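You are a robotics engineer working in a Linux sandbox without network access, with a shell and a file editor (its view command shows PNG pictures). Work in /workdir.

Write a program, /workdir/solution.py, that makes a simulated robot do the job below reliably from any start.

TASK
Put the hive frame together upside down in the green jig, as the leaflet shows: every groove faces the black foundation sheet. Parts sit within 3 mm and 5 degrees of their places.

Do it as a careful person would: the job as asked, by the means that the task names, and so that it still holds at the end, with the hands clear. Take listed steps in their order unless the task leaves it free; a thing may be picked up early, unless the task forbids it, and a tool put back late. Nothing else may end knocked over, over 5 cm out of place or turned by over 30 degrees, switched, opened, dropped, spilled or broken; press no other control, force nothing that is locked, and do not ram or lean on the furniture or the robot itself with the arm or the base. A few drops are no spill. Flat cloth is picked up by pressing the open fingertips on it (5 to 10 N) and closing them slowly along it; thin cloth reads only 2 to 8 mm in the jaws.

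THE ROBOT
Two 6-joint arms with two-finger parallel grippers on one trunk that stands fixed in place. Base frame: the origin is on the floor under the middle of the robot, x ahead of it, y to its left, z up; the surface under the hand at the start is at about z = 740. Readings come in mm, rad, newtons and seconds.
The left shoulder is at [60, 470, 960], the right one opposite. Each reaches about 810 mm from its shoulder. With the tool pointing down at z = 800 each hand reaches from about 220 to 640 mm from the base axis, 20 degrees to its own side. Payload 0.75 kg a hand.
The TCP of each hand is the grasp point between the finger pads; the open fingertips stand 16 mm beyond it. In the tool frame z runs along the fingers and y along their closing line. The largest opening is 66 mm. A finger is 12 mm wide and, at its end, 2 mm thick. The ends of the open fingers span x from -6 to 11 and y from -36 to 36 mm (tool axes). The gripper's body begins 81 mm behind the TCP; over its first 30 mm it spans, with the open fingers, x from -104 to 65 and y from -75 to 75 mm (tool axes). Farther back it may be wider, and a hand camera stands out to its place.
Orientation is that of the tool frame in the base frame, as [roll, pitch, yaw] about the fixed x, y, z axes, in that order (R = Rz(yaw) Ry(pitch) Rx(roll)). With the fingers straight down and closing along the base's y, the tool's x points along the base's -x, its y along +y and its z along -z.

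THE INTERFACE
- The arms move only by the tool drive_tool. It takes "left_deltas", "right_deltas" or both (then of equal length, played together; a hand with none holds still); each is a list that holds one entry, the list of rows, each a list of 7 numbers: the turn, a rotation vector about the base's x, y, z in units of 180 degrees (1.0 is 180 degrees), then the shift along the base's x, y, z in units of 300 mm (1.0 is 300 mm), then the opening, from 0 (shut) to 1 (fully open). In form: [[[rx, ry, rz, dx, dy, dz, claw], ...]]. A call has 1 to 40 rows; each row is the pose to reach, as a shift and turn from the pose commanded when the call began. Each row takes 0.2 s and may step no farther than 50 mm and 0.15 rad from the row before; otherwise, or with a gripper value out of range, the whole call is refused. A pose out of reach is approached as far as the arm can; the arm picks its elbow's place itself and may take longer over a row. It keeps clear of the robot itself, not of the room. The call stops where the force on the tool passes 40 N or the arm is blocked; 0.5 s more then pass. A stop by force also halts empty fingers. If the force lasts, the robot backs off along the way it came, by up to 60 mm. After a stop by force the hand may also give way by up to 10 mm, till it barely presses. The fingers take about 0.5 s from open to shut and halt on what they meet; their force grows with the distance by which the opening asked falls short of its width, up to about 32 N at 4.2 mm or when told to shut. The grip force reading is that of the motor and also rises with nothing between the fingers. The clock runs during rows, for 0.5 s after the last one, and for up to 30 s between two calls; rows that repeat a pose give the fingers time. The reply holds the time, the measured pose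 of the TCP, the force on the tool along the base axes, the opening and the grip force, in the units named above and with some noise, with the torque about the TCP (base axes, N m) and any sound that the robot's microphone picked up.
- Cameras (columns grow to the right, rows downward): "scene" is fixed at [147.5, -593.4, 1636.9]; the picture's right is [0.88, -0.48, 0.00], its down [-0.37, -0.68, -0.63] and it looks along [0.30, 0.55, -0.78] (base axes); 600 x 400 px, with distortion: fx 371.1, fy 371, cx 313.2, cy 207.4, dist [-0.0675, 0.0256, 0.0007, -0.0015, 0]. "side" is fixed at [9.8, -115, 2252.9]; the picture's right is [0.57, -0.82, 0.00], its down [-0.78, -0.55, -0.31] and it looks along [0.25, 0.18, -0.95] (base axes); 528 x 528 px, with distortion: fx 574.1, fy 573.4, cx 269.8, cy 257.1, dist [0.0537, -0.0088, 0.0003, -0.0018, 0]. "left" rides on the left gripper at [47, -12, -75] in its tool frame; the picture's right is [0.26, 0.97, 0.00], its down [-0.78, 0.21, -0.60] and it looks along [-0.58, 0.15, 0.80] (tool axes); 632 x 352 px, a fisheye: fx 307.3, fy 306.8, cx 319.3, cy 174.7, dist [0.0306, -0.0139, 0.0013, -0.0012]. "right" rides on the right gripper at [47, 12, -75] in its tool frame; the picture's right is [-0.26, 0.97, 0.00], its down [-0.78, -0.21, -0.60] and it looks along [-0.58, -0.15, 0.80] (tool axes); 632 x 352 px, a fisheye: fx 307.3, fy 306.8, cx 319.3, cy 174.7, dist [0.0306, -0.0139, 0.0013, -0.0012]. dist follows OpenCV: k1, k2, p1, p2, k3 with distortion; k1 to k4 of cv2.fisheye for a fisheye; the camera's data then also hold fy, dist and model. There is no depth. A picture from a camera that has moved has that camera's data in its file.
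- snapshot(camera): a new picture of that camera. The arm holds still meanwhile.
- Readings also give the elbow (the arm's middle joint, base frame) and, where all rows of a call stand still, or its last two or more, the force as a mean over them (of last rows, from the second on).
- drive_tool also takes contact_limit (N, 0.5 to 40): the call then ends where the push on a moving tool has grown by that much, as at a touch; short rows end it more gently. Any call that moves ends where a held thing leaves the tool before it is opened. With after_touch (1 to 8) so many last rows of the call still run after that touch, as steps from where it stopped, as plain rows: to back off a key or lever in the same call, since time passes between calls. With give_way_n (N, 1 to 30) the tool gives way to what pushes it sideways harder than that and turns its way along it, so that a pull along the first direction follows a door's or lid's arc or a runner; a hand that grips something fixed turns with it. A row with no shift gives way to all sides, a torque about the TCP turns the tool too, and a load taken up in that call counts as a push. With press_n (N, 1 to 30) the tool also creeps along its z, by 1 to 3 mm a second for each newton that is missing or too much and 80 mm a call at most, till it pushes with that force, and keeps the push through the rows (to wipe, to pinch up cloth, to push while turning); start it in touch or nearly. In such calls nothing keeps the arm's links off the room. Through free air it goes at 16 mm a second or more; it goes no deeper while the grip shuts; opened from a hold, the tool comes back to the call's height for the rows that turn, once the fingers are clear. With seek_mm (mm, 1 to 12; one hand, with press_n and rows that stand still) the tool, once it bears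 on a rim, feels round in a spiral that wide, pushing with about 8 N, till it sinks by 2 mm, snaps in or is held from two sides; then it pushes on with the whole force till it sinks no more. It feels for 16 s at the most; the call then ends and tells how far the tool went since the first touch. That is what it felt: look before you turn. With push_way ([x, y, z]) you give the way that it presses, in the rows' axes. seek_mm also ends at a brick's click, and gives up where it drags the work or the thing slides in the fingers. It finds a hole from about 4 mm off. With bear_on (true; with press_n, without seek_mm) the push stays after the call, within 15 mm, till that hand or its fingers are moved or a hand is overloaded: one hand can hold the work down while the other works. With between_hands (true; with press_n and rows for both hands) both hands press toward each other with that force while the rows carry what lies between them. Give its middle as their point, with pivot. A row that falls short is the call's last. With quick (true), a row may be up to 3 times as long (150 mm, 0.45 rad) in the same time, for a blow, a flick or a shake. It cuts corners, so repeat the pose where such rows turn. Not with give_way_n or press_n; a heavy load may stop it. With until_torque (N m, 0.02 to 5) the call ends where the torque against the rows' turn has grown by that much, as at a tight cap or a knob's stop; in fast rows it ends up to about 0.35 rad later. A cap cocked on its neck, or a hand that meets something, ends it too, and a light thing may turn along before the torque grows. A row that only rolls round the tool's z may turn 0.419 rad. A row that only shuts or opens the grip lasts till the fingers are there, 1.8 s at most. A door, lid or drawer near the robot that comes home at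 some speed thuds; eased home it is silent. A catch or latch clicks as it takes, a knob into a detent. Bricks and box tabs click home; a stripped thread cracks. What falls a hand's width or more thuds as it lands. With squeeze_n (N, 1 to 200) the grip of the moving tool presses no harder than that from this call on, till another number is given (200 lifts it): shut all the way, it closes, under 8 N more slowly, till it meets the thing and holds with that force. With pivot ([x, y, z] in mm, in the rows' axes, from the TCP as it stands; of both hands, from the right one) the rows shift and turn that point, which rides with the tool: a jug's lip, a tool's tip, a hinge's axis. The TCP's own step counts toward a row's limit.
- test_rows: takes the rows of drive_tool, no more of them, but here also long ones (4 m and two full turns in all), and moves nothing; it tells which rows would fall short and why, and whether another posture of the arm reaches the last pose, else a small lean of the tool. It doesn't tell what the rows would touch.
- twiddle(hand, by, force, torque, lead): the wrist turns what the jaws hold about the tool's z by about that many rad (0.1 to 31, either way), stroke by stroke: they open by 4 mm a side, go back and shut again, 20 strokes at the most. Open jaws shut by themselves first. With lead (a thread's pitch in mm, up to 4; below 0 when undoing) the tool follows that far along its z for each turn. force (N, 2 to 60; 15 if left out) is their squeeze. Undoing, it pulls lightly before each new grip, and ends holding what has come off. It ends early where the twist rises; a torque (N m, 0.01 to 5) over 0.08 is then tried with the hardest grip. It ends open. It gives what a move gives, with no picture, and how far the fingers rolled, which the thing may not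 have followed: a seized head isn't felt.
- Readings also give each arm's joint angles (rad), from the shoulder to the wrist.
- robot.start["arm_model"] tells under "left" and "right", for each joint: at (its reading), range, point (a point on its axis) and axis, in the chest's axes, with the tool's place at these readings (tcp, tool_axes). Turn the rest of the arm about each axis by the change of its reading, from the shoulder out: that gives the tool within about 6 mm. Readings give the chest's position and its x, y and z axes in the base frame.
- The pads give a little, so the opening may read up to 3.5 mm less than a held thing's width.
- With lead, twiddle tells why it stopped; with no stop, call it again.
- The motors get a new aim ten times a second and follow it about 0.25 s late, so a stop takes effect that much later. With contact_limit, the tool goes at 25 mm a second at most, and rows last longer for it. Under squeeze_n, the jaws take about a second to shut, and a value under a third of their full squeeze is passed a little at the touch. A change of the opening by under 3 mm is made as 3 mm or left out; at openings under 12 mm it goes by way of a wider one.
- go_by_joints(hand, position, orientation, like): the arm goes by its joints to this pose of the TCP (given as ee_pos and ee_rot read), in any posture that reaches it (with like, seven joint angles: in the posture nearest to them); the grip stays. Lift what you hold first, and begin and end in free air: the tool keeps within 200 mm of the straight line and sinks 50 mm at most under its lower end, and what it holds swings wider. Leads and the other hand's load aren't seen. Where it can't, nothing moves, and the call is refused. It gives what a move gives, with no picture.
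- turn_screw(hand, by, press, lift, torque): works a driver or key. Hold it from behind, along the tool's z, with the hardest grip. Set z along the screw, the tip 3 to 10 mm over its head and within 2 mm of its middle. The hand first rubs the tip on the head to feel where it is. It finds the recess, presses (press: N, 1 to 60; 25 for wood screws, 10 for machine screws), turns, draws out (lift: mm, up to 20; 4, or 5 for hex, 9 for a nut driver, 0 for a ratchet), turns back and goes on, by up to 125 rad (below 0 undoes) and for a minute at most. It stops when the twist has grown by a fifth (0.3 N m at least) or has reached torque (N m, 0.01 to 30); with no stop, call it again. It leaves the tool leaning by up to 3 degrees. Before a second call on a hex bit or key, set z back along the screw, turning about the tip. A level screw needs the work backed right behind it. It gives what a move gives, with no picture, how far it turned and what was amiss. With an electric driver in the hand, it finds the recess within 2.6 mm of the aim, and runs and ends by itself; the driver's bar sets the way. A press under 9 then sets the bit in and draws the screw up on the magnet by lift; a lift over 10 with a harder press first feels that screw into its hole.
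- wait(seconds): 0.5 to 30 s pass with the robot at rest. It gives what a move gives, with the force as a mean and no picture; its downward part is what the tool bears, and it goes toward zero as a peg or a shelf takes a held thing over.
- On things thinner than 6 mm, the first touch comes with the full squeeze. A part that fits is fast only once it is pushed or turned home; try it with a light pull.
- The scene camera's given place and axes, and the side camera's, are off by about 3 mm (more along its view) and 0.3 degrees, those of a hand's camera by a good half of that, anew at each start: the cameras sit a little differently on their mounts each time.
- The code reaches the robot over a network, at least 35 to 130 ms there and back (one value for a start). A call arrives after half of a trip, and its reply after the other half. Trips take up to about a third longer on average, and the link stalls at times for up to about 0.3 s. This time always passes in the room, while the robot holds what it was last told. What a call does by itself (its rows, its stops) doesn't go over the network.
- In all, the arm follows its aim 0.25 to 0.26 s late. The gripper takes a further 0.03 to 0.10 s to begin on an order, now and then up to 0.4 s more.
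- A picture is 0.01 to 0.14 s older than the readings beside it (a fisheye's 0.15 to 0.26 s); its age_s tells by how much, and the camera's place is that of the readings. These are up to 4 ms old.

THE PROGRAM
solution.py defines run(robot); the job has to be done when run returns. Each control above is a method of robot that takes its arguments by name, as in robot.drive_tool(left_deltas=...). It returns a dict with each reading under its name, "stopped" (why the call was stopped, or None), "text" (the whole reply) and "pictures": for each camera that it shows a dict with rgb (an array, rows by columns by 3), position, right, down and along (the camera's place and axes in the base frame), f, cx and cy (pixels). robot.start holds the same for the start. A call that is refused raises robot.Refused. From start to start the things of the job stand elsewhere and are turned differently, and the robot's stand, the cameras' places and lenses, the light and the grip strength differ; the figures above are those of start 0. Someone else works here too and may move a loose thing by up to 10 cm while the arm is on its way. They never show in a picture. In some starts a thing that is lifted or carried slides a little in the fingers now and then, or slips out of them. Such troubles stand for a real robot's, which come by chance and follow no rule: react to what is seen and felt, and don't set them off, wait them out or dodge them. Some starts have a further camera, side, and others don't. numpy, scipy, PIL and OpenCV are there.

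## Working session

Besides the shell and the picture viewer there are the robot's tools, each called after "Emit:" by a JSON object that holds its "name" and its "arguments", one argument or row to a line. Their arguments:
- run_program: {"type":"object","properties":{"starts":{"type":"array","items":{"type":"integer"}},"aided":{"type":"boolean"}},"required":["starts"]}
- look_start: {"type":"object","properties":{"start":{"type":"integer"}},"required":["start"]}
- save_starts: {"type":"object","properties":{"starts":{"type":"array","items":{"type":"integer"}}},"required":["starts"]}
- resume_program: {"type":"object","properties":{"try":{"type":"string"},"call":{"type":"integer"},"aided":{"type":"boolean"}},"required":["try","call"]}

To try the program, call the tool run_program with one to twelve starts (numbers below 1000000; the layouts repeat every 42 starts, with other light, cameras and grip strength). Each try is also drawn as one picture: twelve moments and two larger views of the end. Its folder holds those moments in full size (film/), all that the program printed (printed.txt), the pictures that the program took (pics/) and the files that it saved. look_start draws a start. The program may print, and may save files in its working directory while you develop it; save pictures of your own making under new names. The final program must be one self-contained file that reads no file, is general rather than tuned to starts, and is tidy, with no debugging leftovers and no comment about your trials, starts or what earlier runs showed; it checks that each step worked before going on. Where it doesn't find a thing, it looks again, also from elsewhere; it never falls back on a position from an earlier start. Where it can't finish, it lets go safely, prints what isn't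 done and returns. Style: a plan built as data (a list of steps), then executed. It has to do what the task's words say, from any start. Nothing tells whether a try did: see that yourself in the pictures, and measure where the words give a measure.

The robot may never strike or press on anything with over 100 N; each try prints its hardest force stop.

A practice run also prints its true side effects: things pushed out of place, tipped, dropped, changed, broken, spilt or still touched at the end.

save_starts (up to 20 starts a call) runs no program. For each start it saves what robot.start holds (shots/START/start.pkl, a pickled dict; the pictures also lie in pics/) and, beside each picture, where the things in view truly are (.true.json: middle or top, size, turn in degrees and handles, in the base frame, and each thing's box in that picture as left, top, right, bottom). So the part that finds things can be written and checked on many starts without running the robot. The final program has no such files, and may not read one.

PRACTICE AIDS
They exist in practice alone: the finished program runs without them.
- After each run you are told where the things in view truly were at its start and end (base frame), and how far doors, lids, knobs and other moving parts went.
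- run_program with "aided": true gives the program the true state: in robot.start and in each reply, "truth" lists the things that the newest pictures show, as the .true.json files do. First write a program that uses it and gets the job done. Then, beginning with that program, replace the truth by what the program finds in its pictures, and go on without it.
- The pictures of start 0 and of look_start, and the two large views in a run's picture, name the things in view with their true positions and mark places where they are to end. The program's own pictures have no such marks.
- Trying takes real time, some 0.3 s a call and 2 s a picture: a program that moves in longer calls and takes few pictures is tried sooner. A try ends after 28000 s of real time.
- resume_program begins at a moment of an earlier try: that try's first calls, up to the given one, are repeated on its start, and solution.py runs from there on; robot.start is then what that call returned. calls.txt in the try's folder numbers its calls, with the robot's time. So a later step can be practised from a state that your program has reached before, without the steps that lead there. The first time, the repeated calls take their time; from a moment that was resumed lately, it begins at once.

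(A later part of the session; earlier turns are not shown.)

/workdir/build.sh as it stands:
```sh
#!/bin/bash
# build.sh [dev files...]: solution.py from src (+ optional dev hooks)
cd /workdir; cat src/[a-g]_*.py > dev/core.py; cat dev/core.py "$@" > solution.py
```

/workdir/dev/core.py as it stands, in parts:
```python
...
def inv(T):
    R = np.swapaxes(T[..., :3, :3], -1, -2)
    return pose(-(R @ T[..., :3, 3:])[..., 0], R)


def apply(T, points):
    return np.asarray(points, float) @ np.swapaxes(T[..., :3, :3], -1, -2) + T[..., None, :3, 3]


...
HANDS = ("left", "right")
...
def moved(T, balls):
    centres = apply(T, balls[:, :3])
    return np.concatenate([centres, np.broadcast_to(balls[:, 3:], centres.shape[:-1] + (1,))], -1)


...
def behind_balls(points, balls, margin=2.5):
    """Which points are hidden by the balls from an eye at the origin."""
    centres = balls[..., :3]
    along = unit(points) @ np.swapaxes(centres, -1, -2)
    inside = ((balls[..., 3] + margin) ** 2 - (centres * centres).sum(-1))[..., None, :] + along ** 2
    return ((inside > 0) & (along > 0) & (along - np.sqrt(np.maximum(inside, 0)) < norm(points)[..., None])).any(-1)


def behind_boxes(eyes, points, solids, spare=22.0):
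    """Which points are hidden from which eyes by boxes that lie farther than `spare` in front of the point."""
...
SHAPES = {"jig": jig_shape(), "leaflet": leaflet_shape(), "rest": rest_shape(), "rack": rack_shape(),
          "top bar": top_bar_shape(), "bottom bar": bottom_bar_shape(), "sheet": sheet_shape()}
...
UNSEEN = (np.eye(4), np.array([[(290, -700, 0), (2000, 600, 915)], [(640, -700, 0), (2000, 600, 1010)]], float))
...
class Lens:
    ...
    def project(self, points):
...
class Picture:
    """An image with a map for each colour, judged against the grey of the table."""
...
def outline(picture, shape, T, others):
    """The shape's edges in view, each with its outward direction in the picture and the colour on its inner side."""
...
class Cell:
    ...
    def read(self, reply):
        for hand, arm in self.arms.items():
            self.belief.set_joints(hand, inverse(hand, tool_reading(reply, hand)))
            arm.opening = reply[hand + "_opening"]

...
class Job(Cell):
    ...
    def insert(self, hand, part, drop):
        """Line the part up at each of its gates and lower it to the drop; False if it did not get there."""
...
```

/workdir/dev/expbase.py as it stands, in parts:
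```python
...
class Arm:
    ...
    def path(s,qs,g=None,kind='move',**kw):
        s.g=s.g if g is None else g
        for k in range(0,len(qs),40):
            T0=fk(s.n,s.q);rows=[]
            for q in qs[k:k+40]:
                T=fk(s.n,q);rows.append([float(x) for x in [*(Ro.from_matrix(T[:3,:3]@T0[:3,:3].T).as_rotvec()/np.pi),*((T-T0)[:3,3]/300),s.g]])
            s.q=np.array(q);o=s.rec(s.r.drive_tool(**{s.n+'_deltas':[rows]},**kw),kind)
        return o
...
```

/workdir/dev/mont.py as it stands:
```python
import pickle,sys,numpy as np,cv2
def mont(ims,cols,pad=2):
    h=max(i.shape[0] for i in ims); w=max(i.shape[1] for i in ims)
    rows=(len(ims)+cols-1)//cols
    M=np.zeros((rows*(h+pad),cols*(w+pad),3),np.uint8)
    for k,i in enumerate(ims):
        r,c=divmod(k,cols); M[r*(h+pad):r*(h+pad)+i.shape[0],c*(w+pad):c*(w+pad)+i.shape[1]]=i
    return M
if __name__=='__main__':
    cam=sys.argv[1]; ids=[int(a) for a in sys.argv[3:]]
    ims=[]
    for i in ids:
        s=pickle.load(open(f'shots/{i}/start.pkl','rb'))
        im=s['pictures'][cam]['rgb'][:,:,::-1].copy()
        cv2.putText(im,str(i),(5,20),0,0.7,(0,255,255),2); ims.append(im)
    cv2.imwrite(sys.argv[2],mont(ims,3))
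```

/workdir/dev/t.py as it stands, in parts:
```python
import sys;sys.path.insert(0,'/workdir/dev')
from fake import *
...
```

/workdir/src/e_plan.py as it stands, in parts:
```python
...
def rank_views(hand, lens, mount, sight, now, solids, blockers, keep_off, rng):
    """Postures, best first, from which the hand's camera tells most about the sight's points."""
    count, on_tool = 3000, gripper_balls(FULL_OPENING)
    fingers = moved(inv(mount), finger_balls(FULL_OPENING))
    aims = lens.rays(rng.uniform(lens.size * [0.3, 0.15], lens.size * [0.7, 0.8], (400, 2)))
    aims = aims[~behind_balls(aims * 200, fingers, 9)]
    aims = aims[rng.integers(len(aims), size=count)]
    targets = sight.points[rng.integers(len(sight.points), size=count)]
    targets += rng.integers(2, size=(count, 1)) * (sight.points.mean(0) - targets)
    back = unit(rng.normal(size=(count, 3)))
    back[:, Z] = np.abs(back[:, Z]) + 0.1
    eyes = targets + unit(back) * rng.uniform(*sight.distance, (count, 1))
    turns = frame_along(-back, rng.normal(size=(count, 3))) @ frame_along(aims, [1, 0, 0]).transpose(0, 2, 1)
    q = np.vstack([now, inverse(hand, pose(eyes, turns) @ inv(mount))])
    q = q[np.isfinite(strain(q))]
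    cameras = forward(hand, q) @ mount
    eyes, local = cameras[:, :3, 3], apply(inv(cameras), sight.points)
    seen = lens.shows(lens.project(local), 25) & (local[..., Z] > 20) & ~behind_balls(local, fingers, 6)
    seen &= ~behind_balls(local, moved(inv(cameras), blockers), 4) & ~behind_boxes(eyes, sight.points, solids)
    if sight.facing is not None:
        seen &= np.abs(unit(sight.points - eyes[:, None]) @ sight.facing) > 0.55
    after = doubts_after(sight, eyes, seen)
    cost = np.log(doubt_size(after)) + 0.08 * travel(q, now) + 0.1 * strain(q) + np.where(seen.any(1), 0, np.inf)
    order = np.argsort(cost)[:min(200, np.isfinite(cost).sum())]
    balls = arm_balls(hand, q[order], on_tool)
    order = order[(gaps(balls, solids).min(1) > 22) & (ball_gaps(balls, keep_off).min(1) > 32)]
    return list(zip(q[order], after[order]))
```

```bash
cd /workdir && python3 - <<'EOF'
s=open('src/e_plan.py').read()
s=s.replace("""    seen &= ~behind_balls(local, moved(inv(cameras), blockers), 4) & ~behind_boxes(eyes, sight.points, solids)
""","""    seen &= ~behind_balls(local, moved(inv(cameras), blockers), 4)
    seen &= ~behind_boxes(eyes, sight.points, [solid for solid in solids if solid is not UNSEEN])
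""")
open('src/e_plan.py','w').write(s)
EOF
./build.sh dev/hooks.py; timeout 550 python3 dev/fake.py 0 2>&1 | head -150
```

```text
=== start 0
[  13.8 c8] find_group jig list
[  13.8 c8]   find_group -> True (0.7s cpu)
[  13.8 c8]   #2 scene jig: True n62 m0.81 f0.83 s1 moved [ 5.  -5.2  1.4] 
[  13.8 c8]   #3 side jig: True n157 m0.95 f0.90 s0 moved [ 1.2  0.5 -1.3] 
[  13.8 c8]   #0 left jig: True n463 m0.97 f0.95 s1 moved [ 5.7  1.2 -2.3] 
[  13.8 c8]   #1 right jig: True n483 m0.98 f0.97 s3 moved [-7.5  8.1 -7.7] 
[  16.6 c10]   #4 left jig: True n528 m0.99 f0.96 s1 moved [-2.4 -1.9 -1.2] 
[  23.2 c12]   #5 left jig: True n177 m0.61 f0.61 s1 moved [ 3.   2.  -1.4] 
[  25.6 c14]   #6 left jig: True n214 m0.79 f0.81 s0 moved [ 0.2  0.6 -0. ] 
[  27.8 c16]   #7 right jig: True n480 m0.99 f0.97 s0 moved [0.1 0.4 0.1] 
[  37.4 c19]   #8 right jig: True n143 m0.98 f0.99 s1 moved [-2.4  3.4 -0.7] 
[  39.8 c23] find_group leaflet list
[  39.8 c23]   find_group -> True (1.5s cpu)
[  39.8 c23] find_group rest list
[  39.8 c23]   find_group -> True (1.1s cpu)
[  39.8 c23] find_group rack list
[  39.8 c23]   find_group -> True (1.7s cpu)
[  39.8 c23] locate top bar
[  39.8 c23]   inspect right top bar 1.5
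[  42.4 c25]       #12 right jig: True n18 m1.00 f0.98 s0 moved [-0.8 -0.5 -0.1] 
[  42.4 c25]       #12 right top bar: True n294 m0.98 f0.96 s6 moved [ 5.1 -5.2  0. ] g1.0
[  42.4 c25]       #12 right rest: True n233 m0.98 f0.97 s1 moved [ 3.7 -3.4 -0.2] 
[  42.4 c25]       #12 right bottom bar: True n159 m1.00 f0.97 s1 moved [ 1.8 -2.1  0. ] g1.0
[  42.4 c26]       #13 right jig: True n17 m1.00 f0.97 s0 moved [-0.1 -0.  -0. ] 
[  42.4 c26]       #13 right top bar: True n292 m0.98 f0.96 s4 moved [ 0.  -0.   0.1] g2.0
[  42.4 c26]       #13 right rest: True n231 m1.00 f0.98 s0 moved [ 0. -0.  0.] 
[  42.4 c26]       #13 right bottom bar: True n158 m1.00 f0.97 s0 moved [ 0.  -0.   0.1] g2.0
[  42.4 c27]       #14 right jig: True n16 m1.00 f0.97 s0 moved [-0.  0. -0.] 
[  42.4 c27]       #14 right top bar: True n290 m0.98 f0.96 s4 moved [-0.   0.   0.1] g3.0
[  42.4 c27]       #14 right rest: True n230 m1.00 f0.98 s0 moved [ 0. -0. -0.] 
[  42.4 c27]       #14 right bottom bar: True n157 m1.00 f0.97 s0 moved [ 0.  -0.   0.1] g3.0
[  42.4 c28]       #15 right jig: True n15 m1.00 f0.97 s0 moved [-0. -0. -0.] 
[  42.4 c28]       #15 right top bar: True n290 m0.98 f0.96 s3 moved [-0.   0.   0.1] g4.0
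[  42.4 c28]       #15 right rest: True n230 m1.00 f0.98 s0 moved [ 0. -0. -0.] 
[  42.4 c28]       #15 right bottom bar: True n155 m1.00 f0.97 s0 moved [ 0.  -0.   0.1] g4.0
[  42.4 c29]       #16 right jig: True n14 m1.00 f0.97 s0 moved [-0.  0. -0.] 
[  42.4 c29]       #16 right top bar: True n291 m0.98 f0.96 s3 moved [-0.   0.   0.1] g5.0
[  42.4 c29]       #16 right rest: True n161 m0.99 f0.98 s0 moved [ 0. -0. -0.] 
[  42.4 c29]       #16 right bottom bar: True n154 m1.00 f0.97 s0 moved [ 0.  -0.   0.1] g5.0
[  42.4 c29]     inspect -> True (6.7s cpu)
[  42.4 c29] choose_grasp top bar
[  42.4 c29]   choose_grasp -> (right, G(p=[20. -0. 18.] z=[-0.6  0.  -0.8] x=[-0.8  0.   0.6] w=27.0 c=0.20)) (1.6s cpu)
[  42.4 c29] close_in right top bar G(p=[20. -0. 18.] z=[-0.6  0.  -0.8] x=[-0.8  0.   0.6] w=27.0 c=0.20)
[  51.8 c31]     #17 right top bar: True n139 m1.00 f0.97 s1 moved [ 1.2  0.6 -0.5] g6.0
[  51.8 c31]     #17 right rest: True n95 m0.99 f0.99 s1 moved [ 0.1 -0.3 -0.8] 
[  51.8 c31]     #17 right bottom bar: True n33 m1.00 f0.97 s0 moved [ 0.1  0.  -0. ] g6.0
[  54.4 c33]   settled right 1 calls, off [[-0.4, -0.2, -0.3]]
[  55.8 c34]   settled right 1 calls, off [[-0.1, 0.2, 0.0]]
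[  55.8 c34]   grip right top bar 27.0
   grip right top bar: off 1.5 mm, tilt 0.2
[  57.2 c35]     grip -> True (0.0s cpu)
[  59.0 c36] choose_hand_over right top bar 0.5455467578924956
[  59.0 c36]   choose_hand_over -> None (0.0s cpu)
[  59.0 c36] put right top bar 1 12.0
[  63.6 c37]   insert right top bar 12.0
[  63.6 c37]     line_up right top bar 61.5
[  63.6 c37]       watch left top bar 0.45 4
[  70.4 c39]           #18 left jig: True n546 m0.99 f0.97 s1 moved [1.2 0.2 0.5] 
[  70.4 c40]           #19 left jig: True n546 m0.98 f0.97 s0 moved [ 0.  -0.   0.1] 
[  70.4 c41]           #20 left jig: True n546 m0.98 f0.97 s0 moved [ 0. -0.  0.] 
[  70.4 c42]           #21 left jig: True n547 m0.99 f0.97 s0 moved [ 0. -0.  0.] 
[  72.6 c43]       settled right 1 calls, off [[0.2, 0.3, 0.2], [-0.4, 0.3, 0.3]]
[  72.6 c44]         #22 left jig: True n479 m0.98 f0.97 s0 moved [ 0. -0.  0.] 
[  72.6 c44]         #22 left top bar: True n25 m1.00 f0.97 s0 moved [ 0.4 -0.  -0.3] g6.0
[  72.6 c44]     lower right top bar 61.5 12.0
   !! top bar in jig -1.1
   !! top bar in jig -1.7
[  77.6 c47]       lower -> True (0.1s cpu)
[  77.6 c47]     watch left top bar 1.0 2
[  81.2 c49]         #23 left jig: True n288 m0.98 f0.97 s0 moved [ 0.3 -0.4 -0.2] 
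[  81.2 c49]         #23 left top bar: True n90 m1.00 f0.96 s1 moved [0.6 0.2 0.3] g7.0
[  87.6 c51]         #24 left jig: True n393 m0.99 f0.99 s0 moved [-0.1  0.6  0.1] 
[  87.6 c51]         #24 left top bar: True n56 m1.00 f0.97 s1 moved [ 0.4  0.5 -0.1] g7.0
[  87.6 c51]     insert -> True (12.1s cpu)
[  87.6 c51]   let_go right 27.0
   let go top bar at [ 0.2  2.2 21.4] drop 12.0 tilt 0.2
[  91.4 c53]   watch left top bar 0.5 3
[  91.4 c54]       #25 left jig: True n444 m0.99 f0.98 s0 moved [-0.  0. -0.] 
[  91.4 c54]       #25 left top bar: True n50 m1.00 f0.96 s1 moved [-1.1  0.9  0.4] g7.0
[  91.4 c54]       #25 left rest: True n21 m0.97 f0.99 s0 moved [-0.2 -0.2  0. ] 
[  91.4 c54]       #25 left bottom bar: True n30 m1.00 f0.96 s0 moved [ 0.   0.1 -0. ] g6.0
[  96.2 c56]       #26 left jig: True n436 m0.95 f0.97 s0 moved [ 0.3 -0.2 -0.2] 
[  96.2 c56]       #26 left top bar: True n125 m1.00 f0.97 s1 moved [-0.2  1.2 -1.1] g8.0
[  96.2 c56]       #26 left rest: True n25 m1.00 f0.98 s0 moved [-0.1 -0.1  0.1] 
[  96.2 c57]       #27 left jig: True n440 m0.96 f0.96 s0 moved [ 0. -0.  0.] 
[  96.2 c57]       #27 left top bar: True n126 m1.00 f0.97 s0 moved [ 0.  0. -0.] g9.0
[  96.2 c57]       #27 left rest: True n25 m1.00 f0.98 s0 moved [-0. -0.  0.] 
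[  96.2 c57] is_seated top bar
[  96.2 c57]   is_seated -> True (0.0s cpu)
[  96.2 c57] locate end bar A
[  96.2 c57]   inspect left end bar A 1.5
[ 101.4 c59]       #28 left jig: True n158 m0.95 f0.97 s0 moved [-0.5  0.4 -0.2] 
[ 101.4 c59]       #28 left top bar: True n13 m0.91 f0.86 s0 moved [-0.1  0.  -0. ] g9.0
[ 101.4 c59]       #28 left end bar A: True n131 m0.99 f0.87 s1 moved [ 4.2 -0.3  4. ] g1.0
[ 101.4 c59]       #28 left rack: True n172 m0.92 f0.96 s1 moved [3.3 0.2 3.1] 
[ 101.4 c59]       #28 left end bar B: True n108 m0.99 f0.94 s0 moved [ 2.4 -0.2  2.4] g1.0
[ 101.4 c59]       #28 left sheet: True n121 m0.99 f0.96 s1 moved [3.1 0.8 2.8] 
[ 104.4 c61]       #29 left end bar A: True n83 m0.99 f0.90 s0 moved [0.4 0.2 0.2] g2.0
[ 104.4 c61]       #29 left rack: True n158 m0.98 f0.99 s0 moved [-0. -0. -0.] 
[ 104.4 c61]       #29 left end bar B: True n12 m1.00 f0.94 s0 moved [ 0.1  0.  -0. ] g1.0
[ 104.4 c61]       #29 left sheet: True n106 m1.00 f0.96 s0 moved [ 0.1 -0.1  0. ] 
[ 104.4 c61]     inspect -> True (3.6s cpu)
[ 104.4 c61] choose_grasp end bar A
[ 104.4 c61]   choose_grasp -> (left, G(p=[-2. -0. 75.] z=[ 0.9  0.  -0.5] x=[0.5 0.  0.9] w=9.6 c=0.00)) (0.6s cpu)
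[ 104.4 c61] close_in left end bar A G(p=[-2. -0. 75.] z=[ 0.9  0.  -0.5] x=[0.5 0.  0.9] w=9.6 c=0.00)
[ 114.2 c64]     #30 left jig: True n24 m1.00 f1.00 s0 moved [-0.1 -0.3 -0.4] 
[ 114.2 c64]     #30 left end bar A: True n84 m1.00 f0.96 s1 moved [-0.1 -0.2  0.1] g2.0
[ 114.2 c64]     #30 left rack: True n175 m0.98 f0.98 s0 moved [-0.2  0.1 -0.1] 
[ 114.2 c64]     #30 left end bar B: True n29 m0.90 f0.96 s1 moved [-0.2 -0.1  0. ] g1.0
[ 114.2 c64]     #30 left sheet: True n29 m1.00 f0.98 s0 moved [-0.1  0.1 -0.1] 
[ 116.8 c66]   settled left 1 calls, off [[0.2, -0.2, 0.2]]
[ 118.2 c67]   settled left 1 calls, off [[0.4, 0.2, -0.1]]
[ 118.2 c67]   grip left end bar A 9.6
   grip left end bar A: off 0.3 mm, tilt 0.4
[ 119.6 c68]     grip -> True (0.0s cpu)
[ 121.6 c69] choose_hand_over left end bar A 0.0
[ 121.6 c69]   choose_hand_over -> None (0.0s cpu)
[ 121.6 c69] put left end bar A 0 0.0
[ 135.6 c71]   insert left end bar A 0.0
[ 135.6 c71]     line_up left end bar A 61.5
[ 135.6 c71]       watch right end bar A 0.45 4
[ 140.2 c74]           #31 right jig: True n172 m0.89 f0.95 s3 moved [-1.1  2.  -0.3] 
[ 140.2 c74]           #31 right top bar: True n52 m1.00 f0.97 s0 moved [-0.2 -0.1 -0.1] g9.0
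[ 140.2 c74]           #31 right end bar A: True n58 m0.92 f0.96 s0 moved [-0.2 -0.2 -0.3] g3.0
[ 142.4 c76]           #32 right jig: True n158 m0.96 f0.92 s0 moved [-0.2  0.2 -0.3] 
[ 142.4 c76]           #32 right top bar: True n79 m0.96 f0.96 s0 moved [0.  0.1 0. ] g10.0
[ 142.4 c76]           #32 right end bar A: True n201 m0.95 f0.96 s2 moved [-0.1  0.2  0. ] g4.0
[ 144.6 c78]           #33 right jig: True n253 m0.95 f0.97 s0 moved [-0.3  0.  -0.1] 
[ 144.6 c78]           #33 right top bar: True n66 m0.93 f0.97 s0 moved [-0.   0.1  0. ] g11.0
[ 144.6 c78]           #33 right end bar A: True n116 m0.99 f0.96 s0 moved [ 0.  -0.1 -0.1] g5.0
[ 147.8 c80]           #34 right jig: True n206 m0.99 f0.96 s1 moved [-0.2  0.7  0.1] 
[ 147.8 c80]           #34 right top bar: True n22 m0.96 f0.97 s0 moved [-0.1  0.1 -0. ] g11.0
[ 147.8 c80]           #34 right end bar A: True n106 m0.99 f0.96 s1 moved [-0.2  0.1  0.3] g6.0
[ 150.4 c82]       settled left 2 calls, off [[0.2, 0.1, -0.4], [0.2, 0.0, -0.4]]
[ 150.4 c83]         #35 right jig: True n178 m0.99 f0.96 s0 moved [-0.  0.  0.] 
[ 150.4 c83]         #35 right top bar: True n13 m1.00 f0.97 s0 moved [-0. -0. -0.] g11.0
[ 150.4 c83]         #35 right end bar A: True n102 m0.98 f0.96 s1 moved [-0.1 -0.   0.2] g7.0
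[ 150.4 c83]     lower left end bar A 61.5 15
[ 155.2 c86]       lower -> True (0.1s cpu)
[ 155.2 c86]     line_up left end bar A 15
[ 155.2 c86]       watch right end bar A 0.45 4
[ 159.4 c88]           #36 right jig: True n346 m0.99 f0.98 s1 moved [-0.4 -0.5 -0.3] 
[ 159.4 c88]           #36 right top bar: True n65 m0.95 f0.97 s0 moved [ 0. -0.  0.] g12.0
[ 159.4 c88]           #36 right end bar A: True n86 m0.96 f0.95 s1 moved [-0.  -0.2 -0.3] g8.0
[ 162.0 c90]           #37 right jig: True n264 m1.00 f0.99 s0 moved [-0. -0. -0.] 
[ 162.0 c90]           #37 right top bar: True n119 m1.00 f0.97 s1 moved [-0.   0.   0.1] g13.0
[ 162.0 c90]           #37 right end bar A: True n64 m1.00 f0.96 s1 moved [-0.2 -0.   0.1] g9.0
[ 162.0 c91]           #38 right jig: True n265 m1.00 f0.99 s0 moved [ 0. -0. -0.] 
[ 162.0 c91]           #38 right top bar: True n119 m1.00 f0.97 s1 moved [-0.   0.   0.1] g14.0
```

```bash
cd /workdir && timeout 550 python3 dev/fake.py 0 > view/f0.txt 2>&1; grep -v '#' view/f0.txt | sed -n '55,200p'
```

```text
[ 135.6 c71]       watch right end bar A 0.45 4
[ 150.4 c82]       settled left 2 calls, off [[0.2, 0.1, -0.4], [0.2, 0.0, -0.4]]
[ 150.4 c83]     lower left end bar A 61.5 15
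[ 155.2 c86]       lower -> True (0.1s cpu)
[ 155.2 c86]     line_up left end bar A 15
[ 155.2 c86]       watch right end bar A 0.45 4
[ 163.8 c93]       settled left 1 calls, off [[-0.1, -0.4, 0.3], [-0.1, -0.4, 0.4]]
[ 163.8 c94]     lower left end bar A 15 0.0
[ 165.6 c95]       lower -> True (0.0s cpu)
[ 165.6 c95]     watch right end bar A 1.0 2
[ 167.8 c98]     insert -> True (23.4s cpu)
[ 167.8 c98]   let_go left 9.6
   let go end bar A at [97.8  2.4 79.5] drop 0.0 tilt 0.2
[ 171.8 c100]   watch right end bar A 0.5 3
[ 173.6 c104] is_seated end bar A
[ 173.6 c104]   is_seated -> True (0.0s cpu)
[ 173.6 c104] locate end bar B
[ 173.6 c104]   inspect left end bar B 1.5
[ 178.4 c107]     inspect -> True (1.8s cpu)
[ 178.4 c107] choose_grasp end bar B
[ 178.4 c107]   choose_grasp -> (left, G(p=[ -0.  -1. 142.] z=[ 0.   0.5 -0.9] x=[ 0.  -0.9 -0.5] w=28.4 c=0.15)) (0.9s cpu)
[ 178.4 c107] close_in left end bar B G(p=[ -0.  -1. 142.] z=[ 0.   0.5 -0.9] x=[ 0.  -0.9 -0.5] w=28.4 c=0.15)
[ 187.2 c111]   settled left 1 calls, off [[0.3, 0.4, -0.1]]
[ 188.6 c112]   settled left 1 calls, off [[-0.1, -0.4, 0.1]]
[ 188.6 c112]   grip left end bar B 28.4
   grip left end bar B: off 0.3 mm, tilt 0.2
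[ 190.0 c113]     grip -> True (0.0s cpu)
[ 192.2 c114] choose_hand_over left end bar B inf
[ 192.2 c114]   choose_hand_over -> (G(p=[-0.  2. 80.] z=[ 0.  -1.  -0.2] x=[ 0.   0.2 -1. ] w=28.4 c=0.00), T[308.9 116.1 839.5]) (0.4s cpu)
[ 192.2 c114] hand_over left end bar B G(p=[-0.  2. 80.] z=[ 0.  -1.  -0.2] x=[ 0.   0.2 -1. ] w=28.4 c=0.00) T[308.9 116.1 839.5]
[ 196.6 c115]   inspect right end bar B 1.2
[ 207.6 c119]     inspect -> True (3.0s cpu)
[ 207.6 c119]   close_in right end bar B G(p=[-0.  2. 80.] z=[ 0.  -1.  -0.2] x=[ 0.   0.2 -1. ] w=28.4 c=0.00)
[ 219.2 c123]     settled right 1 calls, off [[0.3, 0.2, 0.1]]
[ 220.6 c124]     settled right 1 calls, off [[0.1, -0.2, -0.3]]
[ 220.6 c124]     grip right end bar B 28.4
   grip right end bar B: off 0.3 mm, tilt 0.1
[ 222.0 c125]       grip -> True (0.0s cpu)
[ 222.0 c125]   let_go left 28.4
[ 225.6 c127]   hand_over -> right (4.8s cpu)
[ 225.6 c127] choose_hand_over right end bar B 0.0
[ 225.6 c127]   choose_hand_over -> None (0.0s cpu)
[ 225.6 c127] put right end bar B 0 0.0
[ 229.6 c128]   insert right end bar B 0.0
[ 229.6 c128]     line_up right end bar B 61.5
[ 229.6 c128]       watch left end bar B 0.45 4
[ 246.2 c137]       settled right 1 calls, off [[0.0, -0.1, -0.4], [0.0, -0.2, -0.4]]
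[ 246.2 c138]     lower right end bar B 61.5 15
[ 251.2 c141]       lower -> True (0.1s cpu)
[ 251.2 c141]     line_up right end bar B 15
[ 251.2 c141]       watch left end bar B 0.45 4
[ 266.6 c148]       settled right 0 calls, off [[0.1, -0.2, -0.3], [0.1, -0.2, -0.3]]
[ 266.6 c149]     lower right end bar B 15 0.0
[ 268.6 c150]       lower -> True (0.0s cpu)
[ 268.6 c150]     watch left end bar B 1.0 2
[ 272.0 c152]     insert -> True (22.8s cpu)
[ 272.0 c152]   let_go right 28.4
   let go end bar B at [-98.    2.   79.1] drop -0.4 tilt 0.1
[ 275.8 c154]   watch left end bar B 0.5 3
[ 283.6 c158] is_seated end bar B
[ 283.6 c158]   is_seated -> True (0.0s cpu)
[ 283.6 c158] locate sheet
[ 283.6 c158]   inspect left sheet 1.5
[ 288.8 c160]     inspect -> True (1.5s cpu)
[ 288.8 c160] choose_grasp sheet
[ 288.8 c160]   choose_grasp -> (left, G(p=[ -1.  -0. 130.] z=[ 0.6  0.  -0.8] x=[0.8 0.  0.6] w=3.0 c=0.77)) (3.9s cpu)
[ 288.8 c160] close_in left sheet G(p=[ -1.  -0. 130.] z=[ 0.6  0.  -0.8] x=[0.8 0.  0.6] w=3.0 c=0.77)
[ 299.6 c164]   settled left 1 calls, off [[0.2, 0.2, -0.3]]
[ 301.2 c165]   settled left 1 calls, off [[0.1, -0.1, 0.7]]
[ 301.2 c165]   grip left sheet 3.0
   grip left sheet: off 0.0 mm, tilt 0.1
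[ 302.6 c166]     grip -> True (0.0s cpu)
[ 304.6 c167] choose_hand_over left sheet inf
[ 304.6 c167]   choose_hand_over -> (G(p=[24. -0. 12.] z=[-0.8  0.   0.6] x=[-0.6  0.  -0.8] w=3.0 c=1.30), T[301.9  37.9 908.6]) (1.9s cpu)
[ 304.6 c167] hand_over left sheet G(p=[24. -0. 12.] z=[-0.8  0.   0.6] x=[-0.6  0.  -0.8] w=3.0 c=1.30) T[301.9  37.9 908.6]
[ 310.2 c168]   inspect right sheet 1.2
[ 317.4 c171]     inspect -> True (1.8s cpu)
[ 317.4 c171]   close_in right sheet G(p=[24. -0. 12.] z=[-0.8  0.   0.6] x=[-0.6  0.  -0.8] w=3.0 c=1.30)
[ 323.8 c175]     settled right 1 calls, off [[-0.3, -0.2, -0.8]]
[ 325.2 c176]     settled right 1 calls, off [[0.2, 0.1, 0.2]]
[ 325.2 c176]     grip right sheet 3.0
   grip right sheet: off 0.0 mm, tilt 0.1
[ 326.6 c177]       grip -> True (0.0s cpu)
[ 326.6 c177]   let_go left 3.0
[ 330.2 c179]   hand_over -> right (3.8s cpu)
[ 330.2 c179] choose_hand_over right sheet 0.8767274028163232
[ 330.2 c179]   choose_hand_over -> None (0.0s cpu)
[ 330.2 c179] put right sheet 2 12.0
[ 338.2 c180]   insert right sheet 12.0
[ 338.2 c180]     line_up right sheet 152.0
[ 338.2 c180]       watch left sheet 0.45 4
[ 356.8 c189]       settled right 1 calls, off [[-0.1, 0.3, -1.1], [-0.3, 0.3, -1.3]]
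[ 356.8 c190]     lower right sheet 152.0 12.0
[ 370.0 c198]       lower -> True (0.2s cpu)
[ 370.0 c198]     watch left sheet 1.0 2
[ 385.6 c202]     insert -> True (16.1s cpu)
[ 385.6 c202]   let_go right 3.0
   let go sheet at [ 0.2  2.6 92.4] drop 11.9 tilt 0.1
[ 389.4 c204]   watch left sheet 0.5 3
[ 402.2 c210] is_seated sheet
[ 402.2 c210]   is_seated -> True (0.0s cpu)
[ 402.2 c210] locate bottom bar
[ 402.2 c210]   inspect right bottom bar 1.5
[ 406.8 c213]     inspect -> True (1.5s cpu)
[ 406.8 c213] choose_grasp bottom bar
[ 406.8 c213]   choose_grasp -> (right, G(p=[20. -0. 11.] z=[-0.6  0.  -0.8] x=[-0.8  0.   0.6] w=25.2 c=0.18)) (1.0s cpu)
[ 406.8 c213] close_in right bottom bar G(p=[20. -0. 11.] z=[-0.6  0.  -0.8] x=[-0.8  0.   0.6] w=25.2 c=0.18)
[ 412.0 c217]   settled right 1 calls, off [[-0.1, 0.0, 0.1]]
[ 413.4 c218]   settled right 1 calls, off [[0.1, -0.1, -0.2]]
[ 413.4 c218]   grip right bottom bar 25.2
   grip right bottom bar: off 0.1 mm, tilt 0.2
[ 414.8 c219]     grip -> True (0.0s cpu)
[ 416.8 c220] choose_hand_over right bottom bar 0.12986747868234924
[ 416.8 c220]   choose_hand_over -> None (0.0s cpu)
[ 416.8 c220] put right bottom bar 1 0.0
[ 422.0 c221]   insert right bottom bar 0.0
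[ 422.0 c221]     line_up right bottom bar 14
[ 422.0 c221]       watch left bottom bar 0.45 4
[ 447.4 c231]       settled right 2 calls, off [[-0.3, 0.4, -0.8], [-0.3, 0.4, -0.5]]
[ 447.4 c232]     lower right bottom bar 14 0.0
[ 449.2 c233]       lower -> True (0.0s cpu)
[ 449.2 c233]     watch left bottom bar 1.0 2
[ 453.0 c236]     insert -> True (15.4s cpu)
[ 453.0 c236]   let_go right 25.2
   let go bottom bar at [ -0.1   2.7 155.4] drop 1.1 tilt 0.4
[ 457.0 c238]   watch left bottom bar 0.5 3
[ 474.8 c244] is_seated bottom bar
[ 474.8 c244]   is_seated -> True (0.0s cpu)
[ 474.8 c244] park left
[ 478.8 c245] park right
The frame is together.
END jig [539.9 -23.9 773.8] [-0.  -0.  21.8]
END leaflet [735.7 -71.6 871.7] [ -47.7 -195.8  119.6]
END rest [ 483.5 -325.7  750.1] [-301.8   56.3   -1.9]
END top bar [537.6 -23.9 761.3] [0.  2.2 9.3]
END bottom bar [537.2 -24.2 906.4] [ -0.2   2.6 154.4]
END rack [554.2 242.8 760.5] [266.7 -14.3   8.5]
END end bar A [537.5  73.9 831.6] [97.8  2.4 79.5]
END end bar B [ 537.8 -122.3  831.5] [-98.4   2.   79.5]
END sheet [537.5 -23.9 832.6] [-0.   2.4 80.5]
END left [ 0.11 -0.1   0.58  0.15 -0.76  0.65] [ 0.    0.01 -0.03 -0.06 -0.05  0.  ]
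END right [ 1.11  0.66 -0.54 -1.78 -0.87 -0.04] [ 0.    0.02 -0.09 -0.05 -0.14  0.  ]
start 0: sim 483s pics 91 calls 153 cpu 113s
```

Emit:
{"name": "run_program", "arguments": {
  "starts": [0]
}}

```text
start 0: the program ran to its end; ended at 178 s after 88 calls; force stops 0; side effects: none; picture: runs/012_start0/film.png
truly, at the start (base frame, mm): frame top bar middle [455.0, -320.0, 769.0], turned -102.0 degrees; frame end bar middle [540.0, 299.0, 829.0], turned -106.0 degrees; frame end bar middle [512.0, 203.0, 829.0], turned -106.0 degrees; foundation sheet middle [588.0, 233.0, 820.0], turned -106.0 degrees; frame bottom bar middle [513.0, -332.0, 765.0], turned -102.0 degrees; bar rest middle [484.0, -326.0, 750.0], turned -102.0 degrees
truly, at the end (base frame, mm): frame top bar middle [540.0, -20.0, 764.0], turned -90.0 degrees; frame end bar middle [540.0, 299.0, 829.0], turned -106.0 degrees; frame end bar middle [512.0, 203.0, 829.0], turned -106.0 degrees; foundation sheet middle [588.0, 233.0, 820.0], turned -106.0 degrees; frame bottom bar middle [513.0, -332.0, 765.0], turned -102.0 degrees; frame parts rack middle [555.0, 243.0, 761.0], turned -106.0 degrees; bar rest middle [484.0, -326.0, 750.0], turned -102.0 degrees; hive frame leaflet middle [797.0, 43.0, 873.0], turned -83.0 degrees
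jig: True n262 m0.84 f0.83 s2 moved [1.2 0.3 0.2] 
[ 164.1 c83]       #27 left top bar: True n108 m0.95 f0.93 s1 moved [-0.2 -0.1 -0.1] g5.8
[ 164.1 c84]       #28 left jig: True n310 m0.73 f0.74 s1 moved [0.1 0.  0. ] 
[ 164.1 c84]       #28 left top bar: True n107 m0.95 f0.93 s0 moved [-0.  -0.1  0.1] g6.8
[ 164.1 c84] is_seated top bar
[ 164.1 c84]   is_seated -> True (0.0s cpu)
[ 164.1 c84] locate end bar A
[ 164.1 c84]   inspect left end bar A 1.5
[ 170.4 c86]       #29 left end bar A: True n151 m0.86 f0.81 s2 moved [ 5.4 -3.3  6.1] g1.0
[ 170.4 c86]       #29 left rack: True n117 m0.76 f0.75 s2 moved [ 4.8 -2.4  5.4] 
[ 170.4 c86]       #29 left end bar B: True n73 m0.68 f0.73 s1 | n71 m0.66 f0.72 s1 | n66 m0.68 f0.71 s1 moved [ 3.4 -3.8  4.3] g1.0
[ 170.4 c86]       #29 left sheet: True n118 m0.99 f0.76 s2 moved [ 3.1 -1.4  3.5] 
[ 177.9 c88]       #30 left end bar A: False n89 m0.18 f0.25 s1 | n86 m0.23 f0.27 s1 | n85 m0.24 f0.27 s0 moved [0. 0. 0.] g1.0
[ 177.9 c88]       #30 left rack: True n148 m0.79 f0.78 s1 moved [-0.5 -0.5  0. ] 
[ 177.9 c88]       #30 left end bar B: None n67 m0.69 f0.52 s1 | n68 m0.68 f0.51 s1 | n63 m0.70 f0.52 s0 moved [0. 0. 0.] g1.0
[ 177.9 c88]       #30 left sheet: None n57 m0.46 f0.42 s2 | n57 m0.44 f0.42 s0 | n57 m0.44 f0.42 s0 moved [0. 0. 0.] 
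[ 177.9 c88]     inspect -> False (1.7s cpu)
end bar A: the end bar A was not found
[ 177.9 c88] locate end bar A
end bar A: the end bar A was not found
[ 177.9 c88] locate end bar A
end bar A: the end bar A was not found
[ 177.9 c88] locate end bar A
end bar A: the end bar A was not found
[ 177.9 c88] locate end bar A
end bar A: the end bar A was not found
[ 177.9 c88] locate end bar A
end bar A: the end bar A was not found
Stopped: the end bar A is not in its seat. Not done: stand the left end bar on it; stand the right end bar on it; slide in the sheet; set the bottom bar on top; take the hands away.
END jig [541.6 -18.9 773.9] [-0.  -0.  21.7]
END leaflet [770.2  36.8 871.7] [  55.4 -228.7  119.6]
END rest [ 486.5 -325.4  749.4] [-306.3   55.7   -2.5]
END top bar [541.7 -19.3 763.1] [-0.4 -0.1 10.9]
END bottom bar [ 515.7 -330.9  764.2] [-311.9   26.6   12.4]
END rack [556.3 242.3 760.5] [261.2 -15.4   8. ]
END end bar B [513.  203.2 829.5] [222.3  28.1  77.1]
END sheet [588.5 232.6 820.5] [251.4 -47.5  68.1]
END left [ 1.1   0.81 -1.   -2.87  0.01  2.06] [ 0.   -0.13  0.22  0.82  1.02  0.  ]
END right [ 0.8  -0.08  0.15 -1.66 -1.44  0.29] [0.   0.04 0.13 0.4  0.02 0.  ]
```

```bash
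cd /workdir && cat > dev/ov.py <<'EOF'
"""ov.py run out.png scale cols ids... : pictures with the model (after) drawn in"""
import sys,pickle,glob;sys.path.insert(0,'/workdir/dev')
from core import *
from mont import mont
def load(run): return pickle.load(open(glob.glob(f'/workdir/runs/{int(run):03d}_*/log.pkl')[0],'rb'))
CL={'jig':(255,0,255),'top bar':(0,255,255),'bottom bar':(255,255,0),'sheet':(0,0,255),'end bar A':(255,128,0),'end bar B':(0,128,255),'rack':(0,255,0),'rest':(0,255,0),'leaflet':(255,0,0)}
def draw(e,sc,poses=None,balls=False,crop=None,flip=True):
    im=cv2.resize(e['data']['rgb'][:,:,::-1].copy(),None,fx=sc,fy=sc,interpolation=cv2.INTER_CUBIC)
    p=Picture(e['data'],e['eye'],e['balls'],e['grey'])
    if poses is None: poses=e.get('after') or {n:v[0] for n,v in e['before'].items()}
    for n,T in poses.items():
        o=outline(p,SHAPES[n],T,[(SHAPES[m],U) for m,U in poses.items() if m!=n])
        for uv in p.lens.project(apply(T,o.points)):
            u,v=((uv+.5)*sc-.5).round().astype(int);im[v:v+(1 if sc<2 else 2),u:u+(1 if sc<2 else 2)]=CL[n]
    if crop: x0,y0,x1,y1=[int(c*sc) for c in crop];im=im[y0:y1,x0:x1].copy()
    if flip and e['cam'] in HANDS: im=im[::-1,::-1].copy()
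    return im
if __name__=='__main__':
    L=load(sys.argv[1]);sc=float(sys.argv[3]);ims=[]
    ids=[]
    for a in sys.argv[5:]:
        if '-' in a: x,y=a.split('-');ids+=[str(i) for i in range(int(x),min(int(y)+1,len(L)))]
        else: ids.append(a)
    for a in ids:
        i=int(a.rstrip('rb'));e=L[i]
        im=draw(e,sc,{} if a.endswith('r') else {n:v[0] for n,v in e['before'].items()} if a.endswith('b') else None)
        cv2.putText(im,f"{a} {e['cam']}",(5,20),0,0.7,(0,255,255),2);ims.append(im)
    cv2.imwrite(sys.argv[2],mont(ims,int(sys.argv[4])))
EOF
```

```text
(no output)
```

```bash
cd /workdir && head -125 runs/012_start0/printed.txt | cut -c1-220; python3 dev/ov.py 12 view/a.png 1 3 0-11
```

```text
[  13.4 c8] find_group jig list
[  13.4 c8]   find_group -> True (0.5s cpu)
[  13.4 c8]   #2 scene jig: True n64 m0.82 f0.76 s0 moved [ 2.   1.8 -1.7] 
[  13.4 c8]   #3 side jig: True n172 m0.77 f0.72 s0 moved [-2.2 -0.1  0.7] 
[  13.4 c8]   #0 left jig: True n467 m0.88 f0.84 s2 moved [-1.8 -2.1 -7.4] 
[  13.4 c8]   #1 right jig: True n482 m0.87 f0.83 s2 moved [-8.9 -1.7 -4.7] 
[  21.8 c10]   #4 left jig: True n518 m0.87 f0.84 s3 moved [-10.6  -2.    1. ] 
[  28.6 c12]   #5 left jig: True n138 m0.86 f0.79 s0 moved [ 0.1 -0.5 -1.2] 
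[  36.8 c14]   #6 left jig: False n214 m0.24 f0.32 s3 moved [0. 0. 0.] 
[  36.8 c15]   #7 right jig: True n485 m0.90 f0.83 s5 moved [ 0.4 -0.5 -0.3] 
[  40.1 c17]   #8 right jig: True n178 m0.86 f0.73 s0 moved [0.3 0.4 0.4] 
[  48.8 c21] find_group leaflet list
[  48.8 c21]   find_group -> True (1.4s cpu)
[  48.8 c21] find_group rest list
[  48.8 c21]   find_group -> True (0.8s cpu)
[  48.8 c21] find_group rack list
[  48.8 c21]   find_group -> True (1.5s cpu)
[  48.8 c21] locate top bar
[  48.8 c21]   inspect right top bar 1.5
[  56.5 c23]       #12 right jig: True n201 m0.91 f0.79 s0 moved [-0.3 -0.8  0. ] 
[  56.5 c23]       #12 right top bar: True n228 m0.63 f0.94 s1 | n233 m0.63 f0.94 s1 | n236 m0.71 f0.95 s1 moved [ 1.9 -2.4 -0.4] g1.0
[  56.5 c23]       #12 right rest: True n218 m0.77 f0.68 s1 moved [ 1.8 -3.4 -0.9] 
[  56.5 c23]       #12 right bottom bar: True n180 m0.58 f0.93 s1 | n174 m0.58 f0.93 s1 | n172 m0.58 f0.94 s0 moved [ 2.2 -3.6 -0.8] g1.0
[  60.5 c25]       #13 right top bar: True n194 m0.58 f0.60 s3 | n195 m0.59 f0.60 s3 | n191 m0.60 f0.60 s1 moved [-0.3 -1.2  0.2] g2.0
[  60.5 c25]       #13 right rest: True n55 m0.73 f0.71 s1 | n54 m0.73 f0.74 s0 | n57 m0.84 f0.77 s0 moved [0.5 0.  1. ] 
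[  60.5 c25]       #13 right bottom bar: True n94 m0.71 f0.81 s0 | n94 m0.69 f0.82 s0 | n92 m0.71 f0.84 s0 moved [0.1 0.  0.1] g2.0
[  67.6 c27]       #14 right jig: True n187 m0.86 f0.74 s1 moved [-0.7 -1.  -0.7] 
[  67.6 c27]       #14 right top bar: True n202 m0.93 f0.97 s1 moved [-0.7 -0.6  0.1] g3.0
[  67.6 c27]       #14 right rest: True n173 m0.91 f0.74 s1 moved [ 0.2 -0.3  0.4] 
[  67.6 c27]       #14 right bottom bar: True n158 m0.53 f0.93 s0 | n156 m0.54 f0.93 s0 | n157 m0.55 f0.93 s0 moved [ 0.1 -0.2  0.2] g3.0
[  67.6 c27]     inspect -> True (2.1s cpu)
[  67.6 c27] choose_grasp top bar
[  67.6 c27]   choose_grasp -> (right, G(p=[20. -0. 18.] z=[-0.6  0.  -0.8] x=[-0.8  0.   0.6] w=27.0 c=0.20)) (1.2s cpu)
[  67.6 c27] close_in right top bar G(p=[20. -0. 18.] z=[-0.6  0.  -0.8] x=[-0.8  0.   0.6] w=27.0 c=0.20)
[  72.1 c29]     #15 right top bar: True n136 m0.95 f0.90 s2 moved [-1.4 -0.5  0.3] g4.0
[  72.1 c29]     #15 right rest: True n91 m0.95 f0.77 s1 moved [0.  0.1 0.3] 
[  72.1 c29]     #15 right bottom bar: True n38 m0.90 f0.79 s1 moved [-0.1 -0.   0.3] g4.0
[  74.8 c31]   settled right 1 calls, off [[-0.6, -0.2, -0.8]]
[  76.2 c32]   settled right 1 calls, off [[-0.1, -0.4, 0.1]]
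[  76.2 c32]   grip right top bar 27.0
[  77.8 c33]     grip -> True (0.0s cpu)
[  79.7 c34] choose_hand_over right top bar 0.6350332689067364
[  79.7 c34]   choose_hand_over -> None (0.0s cpu)
[  79.7 c34] put right top bar 1 12.0
[  84.4 c35]   insert right top bar 12.0
[  84.4 c35]     line_up right top bar 61.5
[  84.4 c35]       watch left top bar 0.45 4
[ 100.9 c38]           #16 left jig: True n585 m0.84 f0.77 s3 moved [ 1.6  1.7 -0.4] 
[ 100.9 c38]           #16 left top bar: True n181 m0.81 f0.82 s0 moved [0.7 0.9 1.1] g4.0
[ 107.5 c40]           #17 left jig: True n343 m0.83 f0.73 s1 moved [ 0.8 -0.  -0.3] 
[ 107.5 c40]           #17 left top bar: True n123 m0.89 f0.87 s1 moved [0.5 0.5 0. ] g4.0
[ 109.9 c42]           #18 left jig: True n379 m0.89 f0.79 s0 moved [ 0.7 -0.1 -0. ] 
[ 109.9 c42]           #18 left top bar: True n121 m0.79 f0.85 s0 moved [ 0.1 -0.1  0. ] g3.8
[ 114.5 c44]           #19 left jig: True n421 m0.76 f0.61 s1 moved [ 0.   0.5 -0.3] 
[ 114.5 c44]           #19 left top bar: None n91 m0.39 f0.78 s0 | n92 m0.49 f0.76 s0 | n80 m0.31 f0.64 s1 moved [0. 0. 0.] g3.8
[ 122.1 c50]       settled right 6 calls, off [[-1.8, 0.7, -1.1], [-2.0, 0.7, -1.2]]
[ 122.1 c51]         #20 left jig: True n368 m0.79 f0.63 s0 moved [-0.   0.1 -0.2] 
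[ 122.1 c51]         #20 left top bar: True n126 m0.77 f0.79 s1 moved [ 0.1 -0.5  0.1] g3.8
[ 129.3 c57]       settled right 6 calls, off [[-3.9, 1.9, -3.0], [-4.5, 1.9, -3.9]]
[ 129.3 c58]         #21 left jig: True n360 m0.80 f0.64 s0 moved [-0.   0.1 -0.1] 
[ 129.3 c58]         #21 left top bar: True n133 m0.82 f0.81 s0 moved [-0.  -0.1  0. ] g3.8
[ 136.5 c64]       settled right 6 calls, off [[-0.9, 2.6, 3.5], [-2.8, 2.6, 3.3]]
[ 136.5 c65]         #22 left jig: True n410 m0.76 f0.60 s0 moved [ 0.   0.1 -0.1] 
[ 136.5 c65]         #22 left top bar: True n84 m0.75 f0.73 s0 | n84 m0.71 f0.73 s0 | n143 m0.22 f0.51 s3 moved [-0.1 -0.2  0.1] g3.8
[ 143.9 c71]       settled right 6 calls, off [[0.3, -1.3, 0.6], [0.3, -1.3, -0.2]]
[ 143.9 c72]         #23 left jig: True n386 m0.78 f0.61 s0 moved [ 0.   0.1 -0. ] 
[ 143.9 c72]         #23 left top bar: True n105 m0.82 f0.80 s0 moved [-0.1 -0.1  0.1] g3.8
[ 143.9 c72]     lower right top bar 61.5 12.0
[ 149.0 c75]       lower -> True (0.0s cpu)
[ 149.0 c75]     watch left top bar 1.0 2
[ 149.0 c76]         #24 left jig: False n295 m0.61 f0.50 s0 moved [0. 0. 0.] 
[ 149.0 c76]         #24 left top bar: True n124 m0.80 f0.68 s1 moved [ 0.1 -0.  -0.1] g3.8
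[ 149.0 c77]         #25 left jig: None n288 m0.62 f0.51 s0 moved [0. 0. 0.] 
[ 149.0 c77]         #25 left top bar: True n125 m0.79 f0.69 s0 moved [-0.  0.  0.] g3.8
[ 149.0 c77]     insert -> True (6.4s cpu)
[ 149.0 c77]   let_go right 26.900000000000002
[ 154.6 c79]   watch left top bar 0.5 3
[ 159.2 c81]       #26 left jig: True n417 m0.88 f0.83 s1 moved [-0.7 -0.   0.1] 
[ 159.2 c81]       #26 left top bar: True n109 m0.97 f0.94 s1 moved [ 1.3  0.  -0.4] g4.8
[ 159.2 c81]       #26 left rest: True n26 m0.93 f0.81 s0 moved [-0.2 -0.2  0. ] 
[ 159.2 c81]       #26 left bottom bar: True n6 m0.47 f0.87 s0 | n7 m1.00 f0.88 s0 moved [-0.8 -0.1 -0.3] g4.0
[ 164.1 c83]       #27 left jig: True n262 m0.84 f0.83 s2 moved [1.2 0.3 0.2] 
[ 164.1 c83]       #27 left top bar: True n108 m0.95 f0.93 s1 moved [-0.2 -0.1 -0.1] g5.8
[ 164.1 c84]       #28 left jig: True n310 m0.73 f0.74 s1 moved [0.1 0.  0. ] 
[ 164.1 c84]       #28 left top bar: True n107 m0.95 f0.93 s0 moved [-0.  -0.1  0.1] g6.8
[ 164.1 c84] is_seated top bar
[ 164.1 c84]   is_seated -> True (0.0s cpu)
[ 164.1 c84] locate end bar A
[ 164.1 c84]   inspect left end bar A 1.5
[ 170.4 c86]       #29 left end bar A: True n151 m0.86 f0.81 s2 moved [ 5.4 -3.3  6.1] g1.0
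[ 170.4 c86]       #29 left rack: True n117 m0.76 f0.75 s2 moved [ 4.8 -2.4  5.4] 
[ 170.4 c86]       #29 left end bar B: True n73 m0.68 f0.73 s1 | n71 m0.66 f0.72 s1 | n66 m0.68 f0.71 s1 moved [ 3.4 -3.8  4.3] g1.0
[ 170.4 c86]       #29 left sheet: True n118 m0.99 f0.76 s2 moved [ 3.1 -1.4  3.5] 
[ 177.9 c88]       #30 left end bar A: False n89 m0.18 f0.25 s1 | n86 m0.23 f0.27 s1 | n85 m0.24 f0.27 s0 moved [0. 0. 0.] g1.0
[ 177.9 c88]       #30 left rack: True n148 m0.79 f0.78 s1 moved [-0.5 -0.5  0. ] 
[ 177.9 c88]       #30 left end bar B: None n67 m0.69 f0.52 s1 | n68 m0.68 f0.51 s1 | n63 m0.70 f0.52 s0 moved [0. 0. 0.] g1.0
[ 177.9 c88]       #30 left sheet: None n57 m0.46 f0.42 s2 | n57 m0.44 f0.42 s0 | n57 m0.44 f0.42 s0 moved [0. 0. 0.] 
[ 177.9 c88]     inspect -> False (1.7s cpu)
end bar A: the end bar A was not found
[ 177.9 c88] locate end bar A
end bar A: the end bar A was not found
[ 177.9 c88] locate end bar A
end bar A: the end bar A was not found
[ 177.9 c88] locate end bar A
end bar A: the end bar A was not found
[ 177.9 c88] locate end bar A
end bar A: the end bar A was not found
[ 177.9 c88] locate end bar A
end bar A: the end bar A was not found
Stopped: the end bar A is not in its seat. Not done: stand the left end bar on it; stand the right end bar on it; slide in the sheet; set the bottom bar on top; take the hands away.
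END jig [541.6 -18.9 773.9] [-0.  -0.  21.7]
END leaflet [770.2  36.8 871.7] [  55.4 -228.7  119.6]
END rest [ 486.5 -325.4  749.4] [-306.3   55.7   -2.5]
END top bar [541.7 -19.3 763.1] [-0.4 -0.1 10.9]
END bottom bar [ 515.7 -330.9  764.2] [-311.9   26.6   12.4]
END rack [556.3 242.3 760.5] [261.2 -15.4   8. ]
END end bar B [513.  203.2 829.5] [222.3  28.1  77.1]
END sheet [588.5 232.6 820.5] [251.4 -47.5  68.1]
END left [ 1.1   0.81 -1.   -2.87  0.01  2.06] [ 0.   -0.13  0.22  0.82  1.02  0.  ]
END right [ 0.8  -0.08  0.15 -1.66 -1.44  0.29] [0.   0.04 0.13 0.4  0.02 0.  ]
```

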